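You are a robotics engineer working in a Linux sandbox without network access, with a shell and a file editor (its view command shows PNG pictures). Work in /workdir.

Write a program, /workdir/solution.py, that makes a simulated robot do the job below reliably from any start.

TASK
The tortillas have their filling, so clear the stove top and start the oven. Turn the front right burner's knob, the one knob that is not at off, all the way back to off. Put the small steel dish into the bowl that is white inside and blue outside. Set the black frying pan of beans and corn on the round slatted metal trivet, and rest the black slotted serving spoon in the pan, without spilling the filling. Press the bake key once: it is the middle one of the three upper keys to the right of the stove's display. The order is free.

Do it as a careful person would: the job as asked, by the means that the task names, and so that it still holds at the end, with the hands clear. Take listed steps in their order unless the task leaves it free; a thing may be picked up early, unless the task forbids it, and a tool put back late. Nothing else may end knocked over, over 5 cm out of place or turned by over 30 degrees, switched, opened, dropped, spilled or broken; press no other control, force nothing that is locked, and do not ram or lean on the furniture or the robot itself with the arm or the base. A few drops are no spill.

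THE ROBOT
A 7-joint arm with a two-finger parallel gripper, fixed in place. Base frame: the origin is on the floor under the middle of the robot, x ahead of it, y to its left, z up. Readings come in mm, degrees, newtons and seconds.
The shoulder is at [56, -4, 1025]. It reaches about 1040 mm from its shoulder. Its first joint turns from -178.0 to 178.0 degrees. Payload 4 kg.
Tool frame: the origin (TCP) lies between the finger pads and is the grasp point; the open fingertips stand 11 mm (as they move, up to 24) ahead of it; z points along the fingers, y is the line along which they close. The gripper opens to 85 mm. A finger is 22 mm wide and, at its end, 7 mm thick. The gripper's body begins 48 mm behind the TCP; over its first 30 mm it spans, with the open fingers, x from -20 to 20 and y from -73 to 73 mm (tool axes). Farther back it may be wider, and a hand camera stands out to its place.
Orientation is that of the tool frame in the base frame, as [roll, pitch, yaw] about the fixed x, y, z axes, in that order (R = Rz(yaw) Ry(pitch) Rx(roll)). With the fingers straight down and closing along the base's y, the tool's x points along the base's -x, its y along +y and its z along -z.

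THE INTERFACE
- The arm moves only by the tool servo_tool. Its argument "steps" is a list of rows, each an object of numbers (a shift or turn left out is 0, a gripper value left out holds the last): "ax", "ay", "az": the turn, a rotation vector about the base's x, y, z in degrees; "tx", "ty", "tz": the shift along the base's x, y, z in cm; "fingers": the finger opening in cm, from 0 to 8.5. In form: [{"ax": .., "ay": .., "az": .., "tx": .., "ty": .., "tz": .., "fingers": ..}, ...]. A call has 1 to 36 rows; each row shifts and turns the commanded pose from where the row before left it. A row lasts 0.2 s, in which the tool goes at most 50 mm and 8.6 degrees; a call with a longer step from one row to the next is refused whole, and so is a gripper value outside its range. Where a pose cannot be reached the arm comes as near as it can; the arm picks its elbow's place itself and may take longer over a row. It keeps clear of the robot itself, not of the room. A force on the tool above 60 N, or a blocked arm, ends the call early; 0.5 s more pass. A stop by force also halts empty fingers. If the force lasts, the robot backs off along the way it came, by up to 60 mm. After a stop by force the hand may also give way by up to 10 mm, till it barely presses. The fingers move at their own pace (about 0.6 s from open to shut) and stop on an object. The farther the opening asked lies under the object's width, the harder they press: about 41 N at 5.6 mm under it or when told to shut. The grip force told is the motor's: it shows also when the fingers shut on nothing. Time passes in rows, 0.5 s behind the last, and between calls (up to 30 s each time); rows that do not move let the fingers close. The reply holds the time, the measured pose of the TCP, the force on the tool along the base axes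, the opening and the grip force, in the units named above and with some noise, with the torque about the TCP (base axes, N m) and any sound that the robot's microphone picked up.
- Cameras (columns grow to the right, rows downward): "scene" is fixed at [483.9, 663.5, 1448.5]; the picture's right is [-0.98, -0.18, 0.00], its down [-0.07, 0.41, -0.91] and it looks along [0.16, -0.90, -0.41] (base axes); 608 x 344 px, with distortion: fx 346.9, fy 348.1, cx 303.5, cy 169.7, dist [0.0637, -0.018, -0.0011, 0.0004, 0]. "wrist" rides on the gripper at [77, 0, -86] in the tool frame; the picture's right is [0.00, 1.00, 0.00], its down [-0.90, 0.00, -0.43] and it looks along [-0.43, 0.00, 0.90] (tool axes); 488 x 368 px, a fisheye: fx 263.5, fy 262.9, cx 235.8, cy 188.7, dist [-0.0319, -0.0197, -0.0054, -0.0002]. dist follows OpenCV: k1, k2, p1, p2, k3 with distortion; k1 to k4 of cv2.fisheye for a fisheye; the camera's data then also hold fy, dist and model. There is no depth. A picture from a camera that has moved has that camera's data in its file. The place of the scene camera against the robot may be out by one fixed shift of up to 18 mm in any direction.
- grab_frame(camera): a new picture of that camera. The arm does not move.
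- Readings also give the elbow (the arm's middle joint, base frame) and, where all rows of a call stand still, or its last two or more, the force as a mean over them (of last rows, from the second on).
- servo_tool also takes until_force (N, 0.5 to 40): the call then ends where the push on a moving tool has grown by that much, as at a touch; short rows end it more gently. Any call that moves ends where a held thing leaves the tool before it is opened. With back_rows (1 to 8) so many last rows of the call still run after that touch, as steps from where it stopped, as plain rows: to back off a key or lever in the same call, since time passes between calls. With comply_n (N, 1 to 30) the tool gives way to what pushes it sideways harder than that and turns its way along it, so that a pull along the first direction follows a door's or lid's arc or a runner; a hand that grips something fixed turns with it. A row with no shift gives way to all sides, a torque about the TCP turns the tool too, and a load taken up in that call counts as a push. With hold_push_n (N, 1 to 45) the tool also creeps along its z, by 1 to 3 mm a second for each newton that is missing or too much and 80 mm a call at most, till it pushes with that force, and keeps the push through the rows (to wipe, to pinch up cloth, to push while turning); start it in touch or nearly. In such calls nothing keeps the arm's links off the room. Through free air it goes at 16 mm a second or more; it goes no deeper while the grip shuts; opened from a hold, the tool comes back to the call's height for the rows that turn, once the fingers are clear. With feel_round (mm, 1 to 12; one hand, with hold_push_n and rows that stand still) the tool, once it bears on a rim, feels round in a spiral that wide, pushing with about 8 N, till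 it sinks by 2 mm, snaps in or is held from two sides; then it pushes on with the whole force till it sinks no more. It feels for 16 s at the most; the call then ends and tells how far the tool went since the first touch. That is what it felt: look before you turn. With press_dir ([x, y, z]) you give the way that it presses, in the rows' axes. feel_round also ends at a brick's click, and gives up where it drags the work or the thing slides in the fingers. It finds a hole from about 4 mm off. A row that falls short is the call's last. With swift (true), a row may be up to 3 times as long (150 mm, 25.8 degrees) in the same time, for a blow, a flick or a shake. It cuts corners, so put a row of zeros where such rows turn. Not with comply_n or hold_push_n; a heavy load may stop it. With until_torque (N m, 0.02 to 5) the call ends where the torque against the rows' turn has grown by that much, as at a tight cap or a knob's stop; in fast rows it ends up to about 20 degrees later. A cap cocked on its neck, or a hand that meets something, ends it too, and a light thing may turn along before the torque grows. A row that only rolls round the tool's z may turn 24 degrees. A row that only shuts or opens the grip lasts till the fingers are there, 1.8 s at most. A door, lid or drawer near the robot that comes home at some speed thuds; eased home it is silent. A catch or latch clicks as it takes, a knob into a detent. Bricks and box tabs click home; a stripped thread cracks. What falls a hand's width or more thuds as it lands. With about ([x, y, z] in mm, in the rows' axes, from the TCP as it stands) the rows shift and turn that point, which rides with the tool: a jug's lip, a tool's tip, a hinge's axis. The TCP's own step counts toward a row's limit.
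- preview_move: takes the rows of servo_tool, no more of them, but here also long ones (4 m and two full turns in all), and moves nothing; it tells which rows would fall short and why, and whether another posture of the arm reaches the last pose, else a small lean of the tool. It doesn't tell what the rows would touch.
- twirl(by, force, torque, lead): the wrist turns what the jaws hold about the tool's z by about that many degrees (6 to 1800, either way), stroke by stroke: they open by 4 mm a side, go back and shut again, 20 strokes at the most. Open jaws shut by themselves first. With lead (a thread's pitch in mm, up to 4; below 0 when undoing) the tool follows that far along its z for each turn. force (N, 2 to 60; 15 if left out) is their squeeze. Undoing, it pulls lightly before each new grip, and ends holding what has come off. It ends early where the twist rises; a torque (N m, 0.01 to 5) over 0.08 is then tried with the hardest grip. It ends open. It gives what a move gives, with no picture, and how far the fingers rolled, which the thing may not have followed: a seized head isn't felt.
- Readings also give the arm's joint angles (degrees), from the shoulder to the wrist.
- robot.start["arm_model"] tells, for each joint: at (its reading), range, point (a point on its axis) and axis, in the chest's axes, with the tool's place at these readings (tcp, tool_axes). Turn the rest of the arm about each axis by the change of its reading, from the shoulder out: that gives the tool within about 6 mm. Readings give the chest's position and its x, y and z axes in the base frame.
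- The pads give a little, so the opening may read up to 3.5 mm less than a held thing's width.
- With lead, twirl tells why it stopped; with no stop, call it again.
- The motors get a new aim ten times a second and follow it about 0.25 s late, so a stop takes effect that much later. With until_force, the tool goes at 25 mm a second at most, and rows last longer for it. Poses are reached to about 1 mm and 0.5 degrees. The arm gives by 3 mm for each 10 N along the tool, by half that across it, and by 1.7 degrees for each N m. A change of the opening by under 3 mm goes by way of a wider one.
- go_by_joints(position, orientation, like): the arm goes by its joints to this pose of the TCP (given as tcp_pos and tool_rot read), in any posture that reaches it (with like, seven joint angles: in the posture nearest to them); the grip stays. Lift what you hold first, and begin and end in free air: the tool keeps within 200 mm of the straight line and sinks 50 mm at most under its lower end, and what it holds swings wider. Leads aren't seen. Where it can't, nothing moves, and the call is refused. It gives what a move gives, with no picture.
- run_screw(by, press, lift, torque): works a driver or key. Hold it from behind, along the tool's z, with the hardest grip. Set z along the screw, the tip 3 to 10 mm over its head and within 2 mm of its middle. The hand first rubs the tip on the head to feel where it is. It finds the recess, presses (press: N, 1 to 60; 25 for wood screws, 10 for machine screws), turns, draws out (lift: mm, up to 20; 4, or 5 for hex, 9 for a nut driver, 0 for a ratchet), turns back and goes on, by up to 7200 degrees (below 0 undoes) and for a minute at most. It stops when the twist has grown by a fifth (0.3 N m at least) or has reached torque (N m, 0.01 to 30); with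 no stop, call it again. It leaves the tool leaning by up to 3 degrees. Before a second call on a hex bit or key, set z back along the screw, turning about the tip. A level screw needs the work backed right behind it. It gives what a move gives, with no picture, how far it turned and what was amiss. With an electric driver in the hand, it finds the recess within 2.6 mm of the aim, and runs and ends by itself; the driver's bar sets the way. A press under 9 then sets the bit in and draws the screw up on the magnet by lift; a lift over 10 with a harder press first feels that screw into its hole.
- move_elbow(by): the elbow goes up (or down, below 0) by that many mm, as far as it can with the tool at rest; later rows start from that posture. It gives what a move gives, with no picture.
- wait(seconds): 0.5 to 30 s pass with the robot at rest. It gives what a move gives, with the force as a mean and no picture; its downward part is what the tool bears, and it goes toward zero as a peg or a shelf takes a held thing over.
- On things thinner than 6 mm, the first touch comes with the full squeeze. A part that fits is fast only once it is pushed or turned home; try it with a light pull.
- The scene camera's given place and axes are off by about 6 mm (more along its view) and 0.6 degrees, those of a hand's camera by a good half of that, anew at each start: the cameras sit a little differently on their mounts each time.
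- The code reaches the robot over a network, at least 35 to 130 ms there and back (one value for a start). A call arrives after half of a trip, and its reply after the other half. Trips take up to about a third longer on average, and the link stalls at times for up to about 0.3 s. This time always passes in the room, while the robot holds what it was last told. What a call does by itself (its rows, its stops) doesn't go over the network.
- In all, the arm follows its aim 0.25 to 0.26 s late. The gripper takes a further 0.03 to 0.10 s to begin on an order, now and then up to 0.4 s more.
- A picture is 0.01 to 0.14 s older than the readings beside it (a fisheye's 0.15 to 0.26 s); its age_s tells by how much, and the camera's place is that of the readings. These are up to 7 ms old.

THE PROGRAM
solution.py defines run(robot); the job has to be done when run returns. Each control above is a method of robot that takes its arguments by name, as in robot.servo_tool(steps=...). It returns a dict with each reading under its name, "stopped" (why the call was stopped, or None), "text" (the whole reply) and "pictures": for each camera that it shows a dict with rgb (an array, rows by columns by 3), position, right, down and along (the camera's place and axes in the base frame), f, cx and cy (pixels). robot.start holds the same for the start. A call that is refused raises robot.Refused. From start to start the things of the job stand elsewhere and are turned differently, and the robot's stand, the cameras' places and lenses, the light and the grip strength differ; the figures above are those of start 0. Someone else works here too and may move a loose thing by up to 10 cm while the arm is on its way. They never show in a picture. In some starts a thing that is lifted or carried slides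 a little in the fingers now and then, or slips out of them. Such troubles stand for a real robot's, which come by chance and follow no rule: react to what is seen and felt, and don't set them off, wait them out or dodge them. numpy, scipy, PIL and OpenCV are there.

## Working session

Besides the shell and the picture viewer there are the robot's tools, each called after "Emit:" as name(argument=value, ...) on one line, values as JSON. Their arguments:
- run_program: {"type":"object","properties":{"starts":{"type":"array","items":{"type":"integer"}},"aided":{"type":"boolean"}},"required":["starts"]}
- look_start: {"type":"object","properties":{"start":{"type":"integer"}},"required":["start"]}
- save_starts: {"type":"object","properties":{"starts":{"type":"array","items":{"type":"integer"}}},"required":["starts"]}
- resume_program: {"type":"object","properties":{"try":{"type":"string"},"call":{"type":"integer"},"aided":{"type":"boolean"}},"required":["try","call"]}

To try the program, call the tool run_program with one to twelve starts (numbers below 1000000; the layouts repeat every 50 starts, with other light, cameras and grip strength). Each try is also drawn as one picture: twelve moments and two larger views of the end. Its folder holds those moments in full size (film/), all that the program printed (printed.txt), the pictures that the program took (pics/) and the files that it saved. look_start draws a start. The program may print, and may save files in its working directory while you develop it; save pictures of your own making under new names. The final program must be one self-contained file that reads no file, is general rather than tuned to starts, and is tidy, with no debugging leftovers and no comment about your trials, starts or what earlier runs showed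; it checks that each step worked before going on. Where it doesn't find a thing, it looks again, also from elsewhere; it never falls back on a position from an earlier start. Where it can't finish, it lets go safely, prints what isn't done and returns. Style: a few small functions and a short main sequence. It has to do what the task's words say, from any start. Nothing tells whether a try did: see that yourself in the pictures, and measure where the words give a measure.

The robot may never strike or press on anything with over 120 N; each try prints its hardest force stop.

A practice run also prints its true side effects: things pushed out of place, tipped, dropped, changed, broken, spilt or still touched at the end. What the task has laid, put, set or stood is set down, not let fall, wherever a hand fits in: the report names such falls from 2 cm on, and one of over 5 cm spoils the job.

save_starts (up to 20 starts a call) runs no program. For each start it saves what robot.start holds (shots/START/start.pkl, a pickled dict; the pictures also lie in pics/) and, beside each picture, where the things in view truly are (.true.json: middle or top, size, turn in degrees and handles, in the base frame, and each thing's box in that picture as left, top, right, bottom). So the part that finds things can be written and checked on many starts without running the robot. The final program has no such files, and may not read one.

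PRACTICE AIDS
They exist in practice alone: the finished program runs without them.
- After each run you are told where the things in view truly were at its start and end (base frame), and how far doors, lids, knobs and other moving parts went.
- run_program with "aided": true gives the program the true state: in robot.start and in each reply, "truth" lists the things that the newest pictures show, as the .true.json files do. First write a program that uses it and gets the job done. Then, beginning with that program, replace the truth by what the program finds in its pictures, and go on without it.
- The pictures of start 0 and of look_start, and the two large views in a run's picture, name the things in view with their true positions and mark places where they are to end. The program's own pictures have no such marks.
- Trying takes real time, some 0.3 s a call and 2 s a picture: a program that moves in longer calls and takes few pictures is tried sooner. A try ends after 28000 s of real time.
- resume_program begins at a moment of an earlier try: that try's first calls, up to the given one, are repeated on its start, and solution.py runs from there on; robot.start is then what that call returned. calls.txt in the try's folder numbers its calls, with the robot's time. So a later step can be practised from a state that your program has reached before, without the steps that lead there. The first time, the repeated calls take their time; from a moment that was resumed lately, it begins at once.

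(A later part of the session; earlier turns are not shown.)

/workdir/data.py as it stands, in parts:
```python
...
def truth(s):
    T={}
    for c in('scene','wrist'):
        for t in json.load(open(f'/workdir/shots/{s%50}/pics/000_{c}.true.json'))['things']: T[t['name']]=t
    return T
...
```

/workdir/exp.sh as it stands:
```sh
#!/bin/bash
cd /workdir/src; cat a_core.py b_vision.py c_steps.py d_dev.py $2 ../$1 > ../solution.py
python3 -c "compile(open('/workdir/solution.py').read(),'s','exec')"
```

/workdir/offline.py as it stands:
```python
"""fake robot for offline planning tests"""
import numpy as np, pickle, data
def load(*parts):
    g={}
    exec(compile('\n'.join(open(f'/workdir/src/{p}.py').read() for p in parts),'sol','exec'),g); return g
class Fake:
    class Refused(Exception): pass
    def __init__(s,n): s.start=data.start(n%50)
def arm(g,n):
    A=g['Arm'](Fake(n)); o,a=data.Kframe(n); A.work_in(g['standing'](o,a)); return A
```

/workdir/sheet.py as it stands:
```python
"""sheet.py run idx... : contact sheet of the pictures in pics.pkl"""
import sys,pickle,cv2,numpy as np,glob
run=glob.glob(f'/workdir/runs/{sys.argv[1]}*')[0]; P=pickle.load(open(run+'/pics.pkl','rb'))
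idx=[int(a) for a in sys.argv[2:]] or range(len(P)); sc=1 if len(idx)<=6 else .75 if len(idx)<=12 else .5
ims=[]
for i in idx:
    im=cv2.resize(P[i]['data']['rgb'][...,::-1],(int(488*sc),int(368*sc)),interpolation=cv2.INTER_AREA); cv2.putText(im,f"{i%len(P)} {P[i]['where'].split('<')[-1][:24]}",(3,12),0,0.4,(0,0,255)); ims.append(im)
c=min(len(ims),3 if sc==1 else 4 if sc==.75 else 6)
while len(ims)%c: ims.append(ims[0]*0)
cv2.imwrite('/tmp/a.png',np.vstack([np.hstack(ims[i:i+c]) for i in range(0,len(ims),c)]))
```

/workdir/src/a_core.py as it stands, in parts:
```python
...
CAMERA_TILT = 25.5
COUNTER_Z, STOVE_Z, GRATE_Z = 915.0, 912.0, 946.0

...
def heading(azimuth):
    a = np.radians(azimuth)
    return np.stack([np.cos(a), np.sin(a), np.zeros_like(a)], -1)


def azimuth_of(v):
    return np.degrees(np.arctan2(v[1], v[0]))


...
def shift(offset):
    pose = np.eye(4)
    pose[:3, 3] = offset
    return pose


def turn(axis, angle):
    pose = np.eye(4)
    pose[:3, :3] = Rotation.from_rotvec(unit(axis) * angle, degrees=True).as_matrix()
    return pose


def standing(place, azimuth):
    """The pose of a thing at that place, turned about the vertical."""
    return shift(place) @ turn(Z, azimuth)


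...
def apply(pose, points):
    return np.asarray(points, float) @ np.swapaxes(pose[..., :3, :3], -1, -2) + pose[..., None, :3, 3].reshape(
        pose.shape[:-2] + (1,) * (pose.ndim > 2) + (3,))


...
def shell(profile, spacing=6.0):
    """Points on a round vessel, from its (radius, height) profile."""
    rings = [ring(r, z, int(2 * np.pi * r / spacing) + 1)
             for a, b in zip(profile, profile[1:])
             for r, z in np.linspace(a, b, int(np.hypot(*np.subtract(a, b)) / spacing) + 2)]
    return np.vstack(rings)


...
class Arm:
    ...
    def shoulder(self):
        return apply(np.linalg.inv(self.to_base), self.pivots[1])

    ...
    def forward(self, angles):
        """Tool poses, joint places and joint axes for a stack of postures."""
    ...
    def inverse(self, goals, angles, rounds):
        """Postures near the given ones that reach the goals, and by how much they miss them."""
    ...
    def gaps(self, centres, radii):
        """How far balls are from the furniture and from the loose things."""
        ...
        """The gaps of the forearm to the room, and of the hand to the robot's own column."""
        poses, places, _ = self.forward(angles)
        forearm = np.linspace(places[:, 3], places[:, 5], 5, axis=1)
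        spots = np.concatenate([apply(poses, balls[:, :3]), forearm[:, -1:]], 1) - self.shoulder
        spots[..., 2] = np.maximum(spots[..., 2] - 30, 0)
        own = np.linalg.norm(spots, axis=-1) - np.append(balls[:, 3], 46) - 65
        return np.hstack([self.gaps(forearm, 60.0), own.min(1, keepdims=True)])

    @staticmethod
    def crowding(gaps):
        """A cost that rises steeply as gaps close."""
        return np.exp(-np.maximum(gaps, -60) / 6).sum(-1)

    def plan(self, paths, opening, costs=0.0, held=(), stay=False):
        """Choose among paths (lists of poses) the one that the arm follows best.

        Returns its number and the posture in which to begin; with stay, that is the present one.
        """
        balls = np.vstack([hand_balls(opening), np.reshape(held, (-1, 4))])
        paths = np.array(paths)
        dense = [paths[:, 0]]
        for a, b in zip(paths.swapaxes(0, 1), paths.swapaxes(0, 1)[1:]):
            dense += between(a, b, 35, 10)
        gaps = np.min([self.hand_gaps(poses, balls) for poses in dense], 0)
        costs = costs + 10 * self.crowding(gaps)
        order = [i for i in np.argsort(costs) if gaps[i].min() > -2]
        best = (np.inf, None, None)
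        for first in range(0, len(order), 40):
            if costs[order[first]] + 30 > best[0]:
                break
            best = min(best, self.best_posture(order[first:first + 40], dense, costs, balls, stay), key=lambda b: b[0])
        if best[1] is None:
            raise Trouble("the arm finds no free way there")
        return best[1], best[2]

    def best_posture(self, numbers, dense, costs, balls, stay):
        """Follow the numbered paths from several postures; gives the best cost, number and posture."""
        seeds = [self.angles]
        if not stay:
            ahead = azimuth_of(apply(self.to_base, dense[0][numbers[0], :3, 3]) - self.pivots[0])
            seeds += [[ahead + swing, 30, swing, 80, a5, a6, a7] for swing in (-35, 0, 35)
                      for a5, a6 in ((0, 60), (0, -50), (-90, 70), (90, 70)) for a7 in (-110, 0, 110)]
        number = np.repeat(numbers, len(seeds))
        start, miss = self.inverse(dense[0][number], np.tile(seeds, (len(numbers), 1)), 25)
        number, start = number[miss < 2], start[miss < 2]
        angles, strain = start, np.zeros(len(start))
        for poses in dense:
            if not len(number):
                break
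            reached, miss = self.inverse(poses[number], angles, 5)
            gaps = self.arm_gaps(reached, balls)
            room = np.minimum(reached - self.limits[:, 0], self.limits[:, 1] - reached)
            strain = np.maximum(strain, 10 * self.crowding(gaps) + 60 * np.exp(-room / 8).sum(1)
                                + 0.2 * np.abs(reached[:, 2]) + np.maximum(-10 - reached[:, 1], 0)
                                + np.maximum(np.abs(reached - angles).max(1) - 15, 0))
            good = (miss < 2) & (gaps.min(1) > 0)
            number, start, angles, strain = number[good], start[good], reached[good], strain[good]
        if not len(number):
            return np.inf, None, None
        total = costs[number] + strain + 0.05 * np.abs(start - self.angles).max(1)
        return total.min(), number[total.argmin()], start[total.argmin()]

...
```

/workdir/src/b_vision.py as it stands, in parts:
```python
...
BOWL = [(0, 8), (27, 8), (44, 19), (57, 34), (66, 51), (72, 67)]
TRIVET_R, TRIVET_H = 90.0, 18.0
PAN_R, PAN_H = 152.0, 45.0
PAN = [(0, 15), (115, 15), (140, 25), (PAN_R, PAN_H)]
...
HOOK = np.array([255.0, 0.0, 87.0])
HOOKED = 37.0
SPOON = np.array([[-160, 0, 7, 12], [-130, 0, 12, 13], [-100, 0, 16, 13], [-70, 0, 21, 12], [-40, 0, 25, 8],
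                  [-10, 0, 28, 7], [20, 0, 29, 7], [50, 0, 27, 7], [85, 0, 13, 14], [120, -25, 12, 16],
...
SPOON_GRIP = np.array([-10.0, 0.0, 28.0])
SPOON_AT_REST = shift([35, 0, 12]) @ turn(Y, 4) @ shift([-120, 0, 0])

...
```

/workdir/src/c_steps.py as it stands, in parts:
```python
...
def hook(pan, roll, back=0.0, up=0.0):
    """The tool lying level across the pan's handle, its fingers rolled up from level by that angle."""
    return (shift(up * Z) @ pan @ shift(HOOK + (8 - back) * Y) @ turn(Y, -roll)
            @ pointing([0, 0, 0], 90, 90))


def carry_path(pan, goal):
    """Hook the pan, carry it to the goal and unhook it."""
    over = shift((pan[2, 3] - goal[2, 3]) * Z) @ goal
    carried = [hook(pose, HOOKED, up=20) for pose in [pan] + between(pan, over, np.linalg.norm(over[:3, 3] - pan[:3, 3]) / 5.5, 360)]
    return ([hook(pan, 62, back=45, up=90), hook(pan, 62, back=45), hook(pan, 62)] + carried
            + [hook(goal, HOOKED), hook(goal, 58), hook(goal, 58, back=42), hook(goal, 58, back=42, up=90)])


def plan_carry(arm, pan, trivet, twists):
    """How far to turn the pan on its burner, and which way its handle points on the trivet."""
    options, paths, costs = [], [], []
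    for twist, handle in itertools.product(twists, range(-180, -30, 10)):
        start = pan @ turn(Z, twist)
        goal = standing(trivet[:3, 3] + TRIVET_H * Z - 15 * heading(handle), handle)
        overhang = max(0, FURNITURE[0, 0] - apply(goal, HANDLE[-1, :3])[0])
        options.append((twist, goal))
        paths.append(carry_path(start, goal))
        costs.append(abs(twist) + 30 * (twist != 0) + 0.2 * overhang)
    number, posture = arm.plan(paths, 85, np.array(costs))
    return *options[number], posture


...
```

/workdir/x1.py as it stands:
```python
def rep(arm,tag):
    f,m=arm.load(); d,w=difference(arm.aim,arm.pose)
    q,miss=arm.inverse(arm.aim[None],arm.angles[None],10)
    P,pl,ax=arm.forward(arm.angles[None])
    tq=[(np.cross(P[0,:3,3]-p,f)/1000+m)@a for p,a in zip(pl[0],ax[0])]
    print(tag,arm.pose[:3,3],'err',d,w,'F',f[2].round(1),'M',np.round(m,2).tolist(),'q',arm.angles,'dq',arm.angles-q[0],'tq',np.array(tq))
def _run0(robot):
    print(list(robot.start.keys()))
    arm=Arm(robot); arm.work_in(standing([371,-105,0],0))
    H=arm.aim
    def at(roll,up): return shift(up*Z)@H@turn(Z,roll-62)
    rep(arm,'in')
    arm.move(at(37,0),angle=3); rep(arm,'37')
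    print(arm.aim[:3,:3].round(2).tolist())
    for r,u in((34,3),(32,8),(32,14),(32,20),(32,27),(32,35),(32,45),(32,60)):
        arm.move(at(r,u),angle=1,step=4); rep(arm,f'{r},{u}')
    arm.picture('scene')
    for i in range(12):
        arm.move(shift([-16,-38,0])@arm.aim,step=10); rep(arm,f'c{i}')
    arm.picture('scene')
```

Emit:
resume_program(try="009_start1", call=106, aided=true)

```text
start 1: the program ran to its end; ended at 245 s after 45 calls; force stops 0; side effects: none; picture: runs/010_start1/film.png
truly, at the start (base frame, mm): front right burner knob middle [371.0, -105.0, 838.0], turned to 90.0 degrees (shut 0.0, open 180.0); small steel dish middle [803.0, 151.0, 924.0], turned -57.0 degrees; leftover bowl top [424.0, -828.0, 923.0], turned 13.0 degrees; frying pan middle [551.0, -150.0, 999.0], turned -90.0 degrees; trivet middle [389.0, -553.0, 924.0], turned 113.0 degrees; black slotted spoon middle [598.0, -653.0, 930.0], turned -89.0 degrees; bake key middle [960.0, 85.0, 1144.0], slid to -0.0 (shut 0.0, open 2.0); front tortilla middle [539.0, 348.0, 951.0]
truly, at the end (base frame, mm): front right burner knob middle [371.0, -105.0, 838.0], turned to -0.0 degrees (shut 0.0, open 180.0); small steel dish middle [420.0, -832.0, 935.0], turned -98.0 degrees; frying pan middle [533.0, -158.0, 999.0], turned -98.0 degrees; trivet middle [389.0, -553.0, 924.0], turned 113.0 degrees; black slotted spoon middle [523.0, 21.0, 993.0], turned -73.0 degrees; bake key middle [960.0, 85.0, 1144.0], slid to -0.0 (shut 0.0, open 2.0); cereal bowl middle [424.0, -828.0, 949.0], turned 13.0 degrees; narrow cupboard drawer middle [497.0, -990.0, 778.0], slid to 0.0 (shut 0.0, open 475.0); top drawer middle [497.0, -490.0, 778.0],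 slid to 0.0 (shut 0.0, open 475.0)
truly, parts that move: front right burner knob turns from 0 (shut) to 180 (open) degrees: 90 at the start, 0 to 90 on the way, -0 at the end; bake key slides from 0 (shut) to 2 (open) mm: -0 at the start, -0 to -0 on the way, -0 at the end; back right burner knob turns from 0 (shut) to 180 (open) degrees: 0 at the start, 0 to 0 on the way, 0 at the end; top drawer slides from 0 (shut) to 475 (open) mm: 0 at the start, 0 to 0 on the way, 0 at the end; back left burner knob turns from 0 (shut) to 180 (open) degrees: 0 at the start, 0 to 0 on the way, 0 at the end; oven door turns from 0 (shut) to 88 (open) degrees: -0 at the start, -0 to -0 on the way, -0 at the end; second drawer slides from 0 (shut) to 475 (open) mm: 0 at the start, 0 to 0 on the way, 0 at the end; browning dial turns from 0 (shut) to 240 (open) degrees: 100 at the start, 100 to 100 on the way, 100 at the end
6  57.4 -80.   74. ] dq [-0.4  0.3  0.1  0.3  0.3 -0.7  0.4] tq [-0.3  2.8  0.9  1.3  0.3  1.7  0. ]
c1 [ 123.2 -271.7 1093.7] err [-1.8  0.  -0.7] [-0.  -0.1  0.1] F -5.4 M [-0.04, -0.03, -0.01] q [-66.7  32.5   3.1 123.3  62.5 -80.1  69.9] dq [-0.2  0.1 -0.   0.2  0.1 -0.4  0.2] tq [0.3 2.7 0.5 1.6 0.8 1.4 0. ]
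c2 [ 107.5 -309.7 1091.6] err [-1.5  0.  -2.8] [-0.2 -0.1  0.1] F -4.2 M [-0.16, -0.02, 0.03] q [-69.9  34.9   4.6 117.7  66.6 -81.3  66.1] dq [-0.2  0.4 -0.   0.2 -0.  -0.5  0.8] tq [-1.2  2.3  1.6  0.3 -0.2  1.5  0.2]
c3 [  92.1 -346.5 1093.4] err [-0.9  1.2 -1. ] [ 0.1 -0.1  0.1] F 0.6 M [0.03, -0.02, 0.0] q [-72.7  37.    5.8 111.6  70.1 -82.1  61.2] dq [-0.1  0.1 -0.   0.3  0.  -0.2  0.2] tq [-0.1 -0.3 -0.1 -0.1 -0.1 -0.2 -0. ]
c4 [  74.8 -383.3 1093.1] err [-2.2  2.4 -1.3] [ 0.1 -0.1  0.1] F 0.1 M [-0.01, 0.0, -0.04] q [-75.3  39.7   6.8 105.2  72.9 -83.4  57. ] dq [-0.1  0.1 -0.   0.6  0.1 -0.4  0.5] tq [-0.3 -0.   0.2 -0.2 -0.3  0.2  0. ]
c5 [  59.8 -422.3 1093.5] err [-1.2  1.4 -0.9] [ 0.1 -0.1  0.1] F 0.0 M [0.0, 0.0, -0.01] q [-77.6  42.7   7.7  97.6  74.9 -84.4  52.2] dq [-0.1  0.  -0.   0.3 -0.  -0.3  0.3] tq [ 0.4  0.  -0.3 -0.1  0.   0.   0. ]
c6 [  42.9 -460.2 1095. ] err [-2.1  1.5  0.6] [ 0.1 -0.1  0.1] F 0.0 M [0.05, 0.01, -0.03] q [-79.8  45.8   8.4  89.8  76.6 -85.5  47.3] dq [-0.2 -0.2 -0.   0.3  0.1 -0.3  0.2] tq [-0.1  0.   0.   0.1  0.  -0.  -0. ]
c7 [  26.9 -497.5 1093.9] err [-2.1  2.2 -0.5] [ 0.1 -0.1  0.1] F 0.0 M [-0.02, -0.01, -0.01] q [-81.8  49.6   9.   81.4  77.7 -86.4  42.4] dq [-0.1 -0.1 -0.   0.6  0.  -0.3  0.4] tq [-0.6 -0.   0.3  0.  -0.   0.   0. ]
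c8 [  11.8 -534.3 1093.9] err [-1.2  3.4 -0.5] [ 0.1 -0.1  0.1] F -1.3 M [-0.02, 0.02, 0.03] q [-83.7  53.6   9.5  72.1  78.4 -87.2  37. ] dq [-0.1 -0.2 -0.1  0.9 -0.  -0.3  0.5] tq [-0.2  0.9  0.4  0.3  0.3  0.3  0. ]
c9 [  -4.5 -573.8 1094.4] err [-1.5  1.9  0. ] [ 0.1 -0.1  0.1] F -0.2 M [0.03, 0.01, -0.07] q [-85.7  58.4  10.   60.8  78.8 -87.7  30.5] dq [-0.1 -0.2 -0.1  0.7 -0.  -0.2  0.4] tq [-0.4  0.2  0.2  0.  -0.1  0.3 -0. ]
c10 [ -18.8 -611.3 1093.2] err [ 0.2  2.4 -1.2] [ 0.1 -0.1  0.1] F 0.7 M [-0.01, -0.02, -0.04] q [-87.7  64.2  10.5  47.6  78.8 -87.8  23.1] dq [ 0.  -0.3 -0.1  1.  -0.  -0.1  0.6] tq [ 0.8 -0.5 -0.4 -0.3 -0.2 -0.   0. ]
c11 [ -35.5 -649.9 1093.6] err [-0.5  1.8 -0.8] [ 0.1 -0.1  0.1] F -1.2 M [0.0, 0.01, 0.0] q [-90.2  72.5  11.1  28.2  78.5 -87.2  12.2] dq [ 0.1 -0.4 -0.1  1.  -0.1 -0.2  0.5] tq [-0.4  0.9  0.4  0.4  0.4 -0.1  0. ]
```

```bash
cd /workdir && head -3 runs/010_start1/printed.txt | cut -c1-400; sed -i 's/turn(Z,roll-62)/turn(Z,62-roll)/; s/    print(tag,/    _log("##",tag,/' x1.py; ./exp.sh x1.py
```

```text
['stopped', 'text', 'clock', 'tcp_pos', 'tool_rot', 'force', 'moment', 'gripper_width', 'grasp_force', 'joint angles', 'elbow', "joints allow a turn about the tool's z of", 'chest position', 'chest axes', 'truth', 'pictures', 'arm_model']
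in [ 156.8 -195.8 1034.6] err [-0.2 -0.1  0.2] [0. 0. 0.] F -0.2 M [0.0, 0.01, 0.0] q [-62.3  40.4  -5.9 134.   49.6 -83.5  60.2] dq [-0. -0. -0.  0. -0. -0. -0.] tq [-0.4  0.1  0.4 -0.1 -0.2  0.1  0. ]
37 [ 156.1 -194.2 1033.3] err [-0.9  1.5 -1.1] [0.3 0.  0. ] F -0.3 M [0.01, -0.03, -0.02] q [-58.2  40.3  -0.5 134.4  49.6 -86.3  82.9] dq [ 0.   0.2 -0.1  0.3 -0.  -0.1  0. ] tq [ 0.1  0.1 -0.   0.2  0.1  0.1 -0. ]
```

Emit:
resume_program(try="009_start1", call=106)

```text
start 1: the program crashed; ended at 244 s after 43 calls; force stops 0; side effects: frying pan is still touched; picture: runs/011_start1/film.png
truly, at the start (base frame, mm): front right burner knob middle [371.0, -105.0, 838.0], turned to 90.0 degrees (shut 0.0, open 180.0); small steel dish middle [803.0, 151.0, 924.0], turned -57.0 degrees; leftover bowl top [424.0, -828.0, 923.0], turned 13.0 degrees; frying pan middle [551.0, -150.0, 999.0], turned -90.0 degrees; trivet middle [389.0, -553.0, 924.0], turned 113.0 degrees; black slotted spoon middle [598.0, -653.0, 930.0], turned -89.0 degrees; bake key middle [960.0, 85.0, 1144.0], slid to -0.0 (shut 0.0, open 2.0); front tortilla middle [539.0, 348.0, 951.0]
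truly, at the end (base frame, mm): front right burner knob middle [371.0, -105.0, 838.0], turned to -0.0 degrees (shut 0.0, open 180.0); frying pan middle [359.0, -606.0, 986.0], turned -93.0 degrees; black slotted spoon middle [334.0, -428.0, 987.0], turned -69.0 degrees; bake key middle [960.0, 85.0, 1144.0], slid to -0.0 (shut 0.0, open 2.0); cereal bowl middle [424.0, -828.0, 949.0], turned 13.0 degrees; top drawer middle [497.0, -490.0, 778.0], slid to 0.0 (shut 0.0, open 475.0); blender power key middle [781.0, -750.0, 1011.0], slid to -0.0 (shut 0.0, open 2.0)
truly, parts that move: front right burner knob turns from 0 (shut) to 180 (open) degrees: 90 at the start, -0 to 90 on the way, -0 at the end; bake key slides from 0 (shut) to 2 (open) mm: -0 at the start, -0 to -0 on the way, -0 at the end; top drawer slides from 0 (shut) to 475 (open) mm: 0 at the start, 0 to 0 on the way, 0 at the end; back right burner knob turns from 0 (shut) to 180 (open) degrees: 0 at the start, 0 to 0 on the way, 0 at the end; second drawer slides from 0 (shut) to 475 (open) mm: 0 at the start, 0 to 0 on the way, 0 at the end; narrow cupboard drawer slides from 0 (shut) to 475 (open) mm: 0 at the start, 0 to 0 on the way, 0 at the end; blender power key slides from 0 (shut) to 2 (open) mm: -0 at the start, -0 to -0 on the way, -0 at the end
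['stopped', 'text', 'clock', 'tcp_pos', 'tool_rot', 'force', 'moment', 'gripper_width', 'grasp_force', 'joint angles', 'elbow', "joints allow a turn about the tool's z of", 'chest position', 'chest axes', 'pictures', 'arm_model']
[[0.09, -0.12, 0.99], [0.6, -0.79, -0.15], [0.8, 0.6, 0.0]]
Traceback (most recent call last):
  File "solution.py", line 694, in run
    try: _run0(_Rob(robot))
         ~~~~~^^^^^^^^^^^^^
  File "solution.py", line 714, in _run0
    arm.move(shift([-16,-38,0])@arm.aim,step=10); rep(arm,f'c{i}')
    ~~~~~~~~^^^^^^^^^^^^^^^^^^^^^^^^^^^^^^^^^^^^
  File "solution.py", line 349, in move
    raise Trouble(f"a move was stopped: {stopped or 'out of reach'}")
<run_path>.Trouble: a move was stopped: stopped in row 5: the arm was blocked (hand on something outside); the commanded pose is now the measured one
```

```bash
cd /workdir && grep '##' runs/011_start1/log.txt; tail -2 runs/011_start1/log.txt | cut -c1-300
```

```text
## in [ 156.8 -195.8 1034.6] err [-0.2 -0.1  0.2] [0. 0. 0.] F -0.2 M [0.0, 0.01, 0.0] q [-62.3  40.4  -5.9 134.   49.6 -83.5  60.2] dq [-0. -0. -0.  0. -0. -0. -0.] tq [-0.4  0.1  0.4 -0.1 -0.2  0.1  0. ]
## 37 [ 156.  -194.8 1032. ] err [-1.   0.9 -2.4] [-0.5 -0.1 -0.2] F -6.1 M [-0.31, -0.02, -0.01] q [-66.8  41.7 -12.1 134.2  49.3 -81.1  39.3] dq [ 0.2  0.6  0.1  0.4 -0.3 -0.8  1.3] tq [-1.   2.5  2.2  0.4 -0.7  1.8  0.3]
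## 34,3 [ 155.5 -194.4 1034.5] err [-1.5  1.3 -2.9] [-3.   0.4 -0.1] F -10.8 M [-1.66, 0.19, 0.01] q [-67.   41.1 -12.2 134.3  49.5 -80.6  38.3] dq [ 0.5  0.5  0.7  0.5 -0.1 -1.   3.5] tq [-0.2  3.5  3.   1.2  0.2  3.3  1.7]
## 32,8 [ 156.  -194.1 1038.2] err [-1.   1.6 -4.2] [-5.1  0.8 -0.2] F -13.1 M [-3.06, 0.36, -0.01] q [-66.9  40.3 -12.3 134.3  49.1 -80.2  38. ] dq [ 1.   0.5  1.2  0.6 -0.5 -1.4  5.8] tq [-0.4  3.3  4.   0.6  0.3  3.9  3.1]
## 32,14 [ 155.4 -195.2 1040.2] err [-1.6  0.5 -8.2] [-5.4  1.6 -0.3] F -15.5 M [-3.27, 0.31, -0.02] q [-67.1  39.2 -12.4 134.1  49.3 -78.7  37.3] dq [ 1.1  0.5  1.5  0.5 -0.3 -0.7  6. ] tq [-0.3  4.2  4.4  1.   0.4  4.6  3.3]
## 32,20 [ 155.7 -195.7 1040. ] err [ -1.3   0.  -14.4] [-5.3  2.8 -0.2] F -15.1 M [-3.33, 0.3, -0.05] q [-67.2  37.9 -12.5 134.   49.3 -76.6  36.2] dq [ 1.3  0.3  1.8  0.5 -0.3  0.6  5.8] tq [-0.1  4.   4.1  1.   0.7  4.5  3.3]
## 32,27 [ 155.  -196.1 1040.4] err [ -2.   -0.4 -21. ] [-5.3  4.1 -0.3] F -15.5 M [-3.46, 0.28, -0.05] q [-67.4  36.6 -12.7 133.9  49.4 -74.6  35.3] dq [ 1.6  0.3  2.1  0.5 -0.3  1.6  6. ] tq [-0.1  4.   4.   1.1  0.8  4.5  3.5]
## 32,35 [ 155.6 -196.  1044.2] err [ -1.4  -0.3 -25.2] [-5.3  4.8 -0.3] F -15.3 M [-3.47, 0.3, -0.01] q [-67.4  35.2 -12.9 133.8  49.3 -72.9  34.1] dq [ 1.8  0.3  2.2  0.6 -0.5  2.3  6.1] tq [-0.2  3.9  4.   1.4  1.   4.5  3.5]
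## 32,45 [ 155.  -196.6 1054.2] err [ -2.   -0.9 -25.2] [-5.4  4.7 -0.4] F -15.9 M [-3.54, 0.32, -0.01] q [-67.6  33.5 -13.1 133.5  49.5 -71.8  32.5] dq [ 1.8  0.5  2.2  0.6 -0.5  2.2  6.4] tq [0.1 4.1 3.7 1.5 1.3 4.7 3.5]
## 32,60 [ 154.6 -198.1 1067.9] err [ -2.4  -2.4 -26.5] [-5.2  5.3 -0.7] F -15.0 M [-3.32, 0.32, -0.06] q [-68.   30.4 -13.5 132.9  49.9 -69.1  29.4] dq [ 1.8  0.1  2.2  0.6 -0.5  3.1  6.1] tq [-0.2  3.9  3.5  1.6  1.3  4.4  3.3]
## c0 [ 137.5 -238.1 1072.3] err [ -3.5  -4.4 -22.1] [-5.5  4.4 -0.9] F -16.1 M [-3.52, 0.34, 0.0] q [-72.8  31.8 -11.6 128.4  57.2 -70.   24.7] dq [ 1.2  0.2  2.1  0.6 -0.2  2.2  6.3] tq [-0.3  4.2  3.9  1.6  1.9  4.7  3.5]
## c1 [ 122.9 -272.1 1092.7] err [-2.1 -0.4 -1.7] [-5.8  0.8 -0.2] F -16.2 M [-3.46, 0.34, -0.01] q [-76.5  33.3 -10.1 123.1  63.1 -73.7  19.5] dq [ 0.4  0.1  0.9  0.4 -0.3 -0.7  6.2] tq [0.2 4.3 3.5 1.6 2.5 4.5 3.5]
## c2 [ 107.7 -310.  1090.4] err [-1.3 -0.3 -4. ] [-5.7  0.8 -0.2] F -16.0 M [-3.37, 0.34, -0.03] q [-79.4  35.6  -8.7 117.6  68.  -74.4  15. ] dq [ 0.4  0.4  0.7  0.5 -0.5 -0.8  6.6] tq [0.4 4.4 3.5 1.6 2.9 4.3 3.4]
## c3 [  92.1 -346.5 1091.3] err [-0.9  1.2 -3.1] [-5.6  0.8 -0.3] F -14.8 M [-3.41, 0.37, -0.01] q [-81.9  37.6  -7.5 111.6  72.2 -75.   10.1] dq [ 0.4  0.2  0.5  0.7 -0.6 -0.6  6.6] tq [0.6 4.1 3.2 1.  3.  3.8 3.4]
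## c4 [  75.2 -384.  1090.7] err [-1.8  1.7 -3.7] [-5.6  0.7 -0.3] F -15.1 M [-3.27, 0.31, 0.01] q [-84.1  40.2  -6.3 105.1  75.9 -76.    5.3] dq [ 0.2  0.2  0.4  0.9 -0.5 -0.5  6.7] tq [0.5 4.7 3.4 1.1 3.2 3.7 3.3]
## c5 [  59.3 -422.6 1091.5] err [-1.7  1.1 -2.9] [-5.6  0.7 -0.3] F -15.8 M [-3.31, 0.32, -0.03] q [-85.8  43.   -5.2  97.7  79.  -77.    0.1] dq [ 0.1  0.1  0.3  0.7 -0.4 -0.4  6.4] tq [0.4 5.5 3.9 1.3 3.5 3.7 3.3]
## c6 [  43.6 -460.8 1092.9] err [-1.4  0.9 -1.5] [-5.9  0.8 -0.2] F -16.1 M [-3.52, 0.34, -0.02] q [-87.3  46.1  -4.1  89.8  81.5 -78.2  -4.8] dq [-0.  -0.1  0.3  0.7 -0.4 -0.3  6.6] tq [0.  5.9 4.3 1.2 3.9 3.6 3.5]
## c7 [  27.2 -497.7 1090.7] err [-1.8  2.  -3.7] [-5.9  0.8 -0.2] F -16.0 M [-3.55, 0.4, 0.0] q [-88.6  49.8  -3.1  81.5  83.5 -79.5  -9.8] dq [-0.1  0.   0.2  1.  -0.4 -0.2  7. ] tq [-0.3  6.3  4.7  1.   3.9  3.5  3.6]
## c8 [  11.5 -535.1 1090.8] err [-1.5  2.6 -3.6] [-5.9  0.8 -0.2] F -16.9 M [-3.56, 0.35, -0.11] q [-89.6  53.7  -2.2  72.1  85.1 -80.7 -15.5] dq [-0.1 -0.2  0.   1.2 -0.4 -0.1  7.1] tq [0.3 7.3 4.6 1.8 4.6 2.9 3.6]
## c9 [  -4.8 -574.4 1090.6] err [-1.8  1.3 -3.8] [-5.9  0.8 -0.3] F -16.3 M [-3.59, 0.37, -0.06] q [-90.6  58.5  -1.1  61.1  86.3 -82.  -22. ] dq [-0.2 -0.1  0.   1.3 -0.4  0.   7.1] tq [-0.   7.5  4.8  1.5  4.6  2.6  3.6]
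## c10 [ -18.8 -613.9 1069.1] err [  0.2  -0.2 -25.3] [-4.6  1.  -0.3] F -16.4 M [-3.69, 0.34, -0.17] q [-91.3  65.8  -0.1  48.   87.2 -82.9 -29.3] dq [ 0.1  1.3  0.1  1.7 -0.3  0.4  7.7] tq [0.3 8.  4.9 1.7 4.8 2.1 3.7]
## c10 [ -18.8 -613.9 1069.1] err [  0.2  -0.2 -25.3] [-4.6  1.  -0.3] F -16.4 M [-3.69, 0.34, -0.17] q [-91.3  65.8  -0.1  48.   87.2 -82.9 -29.3] dq [ 0.1  1.3  0.1  1.7 -0.3  0.4  7.7] tq [0.3 8.  4.9 1.7 4.8 2.1 3.7]
43 servo t244 [ -37.1 -656.9 1011.8] F [ 0.9 -6.8  2.8] M [-1.04, -0.08, -0.13] w 85.8 0.3 q [-92  79   2  27  86 -85 -39] stopped in row 5: the arm was blocked (hand on something outside); the {'stops so far': 1, 'stopped in row 5': 'the arm was blocked (hand on something outside); the commanded po
```

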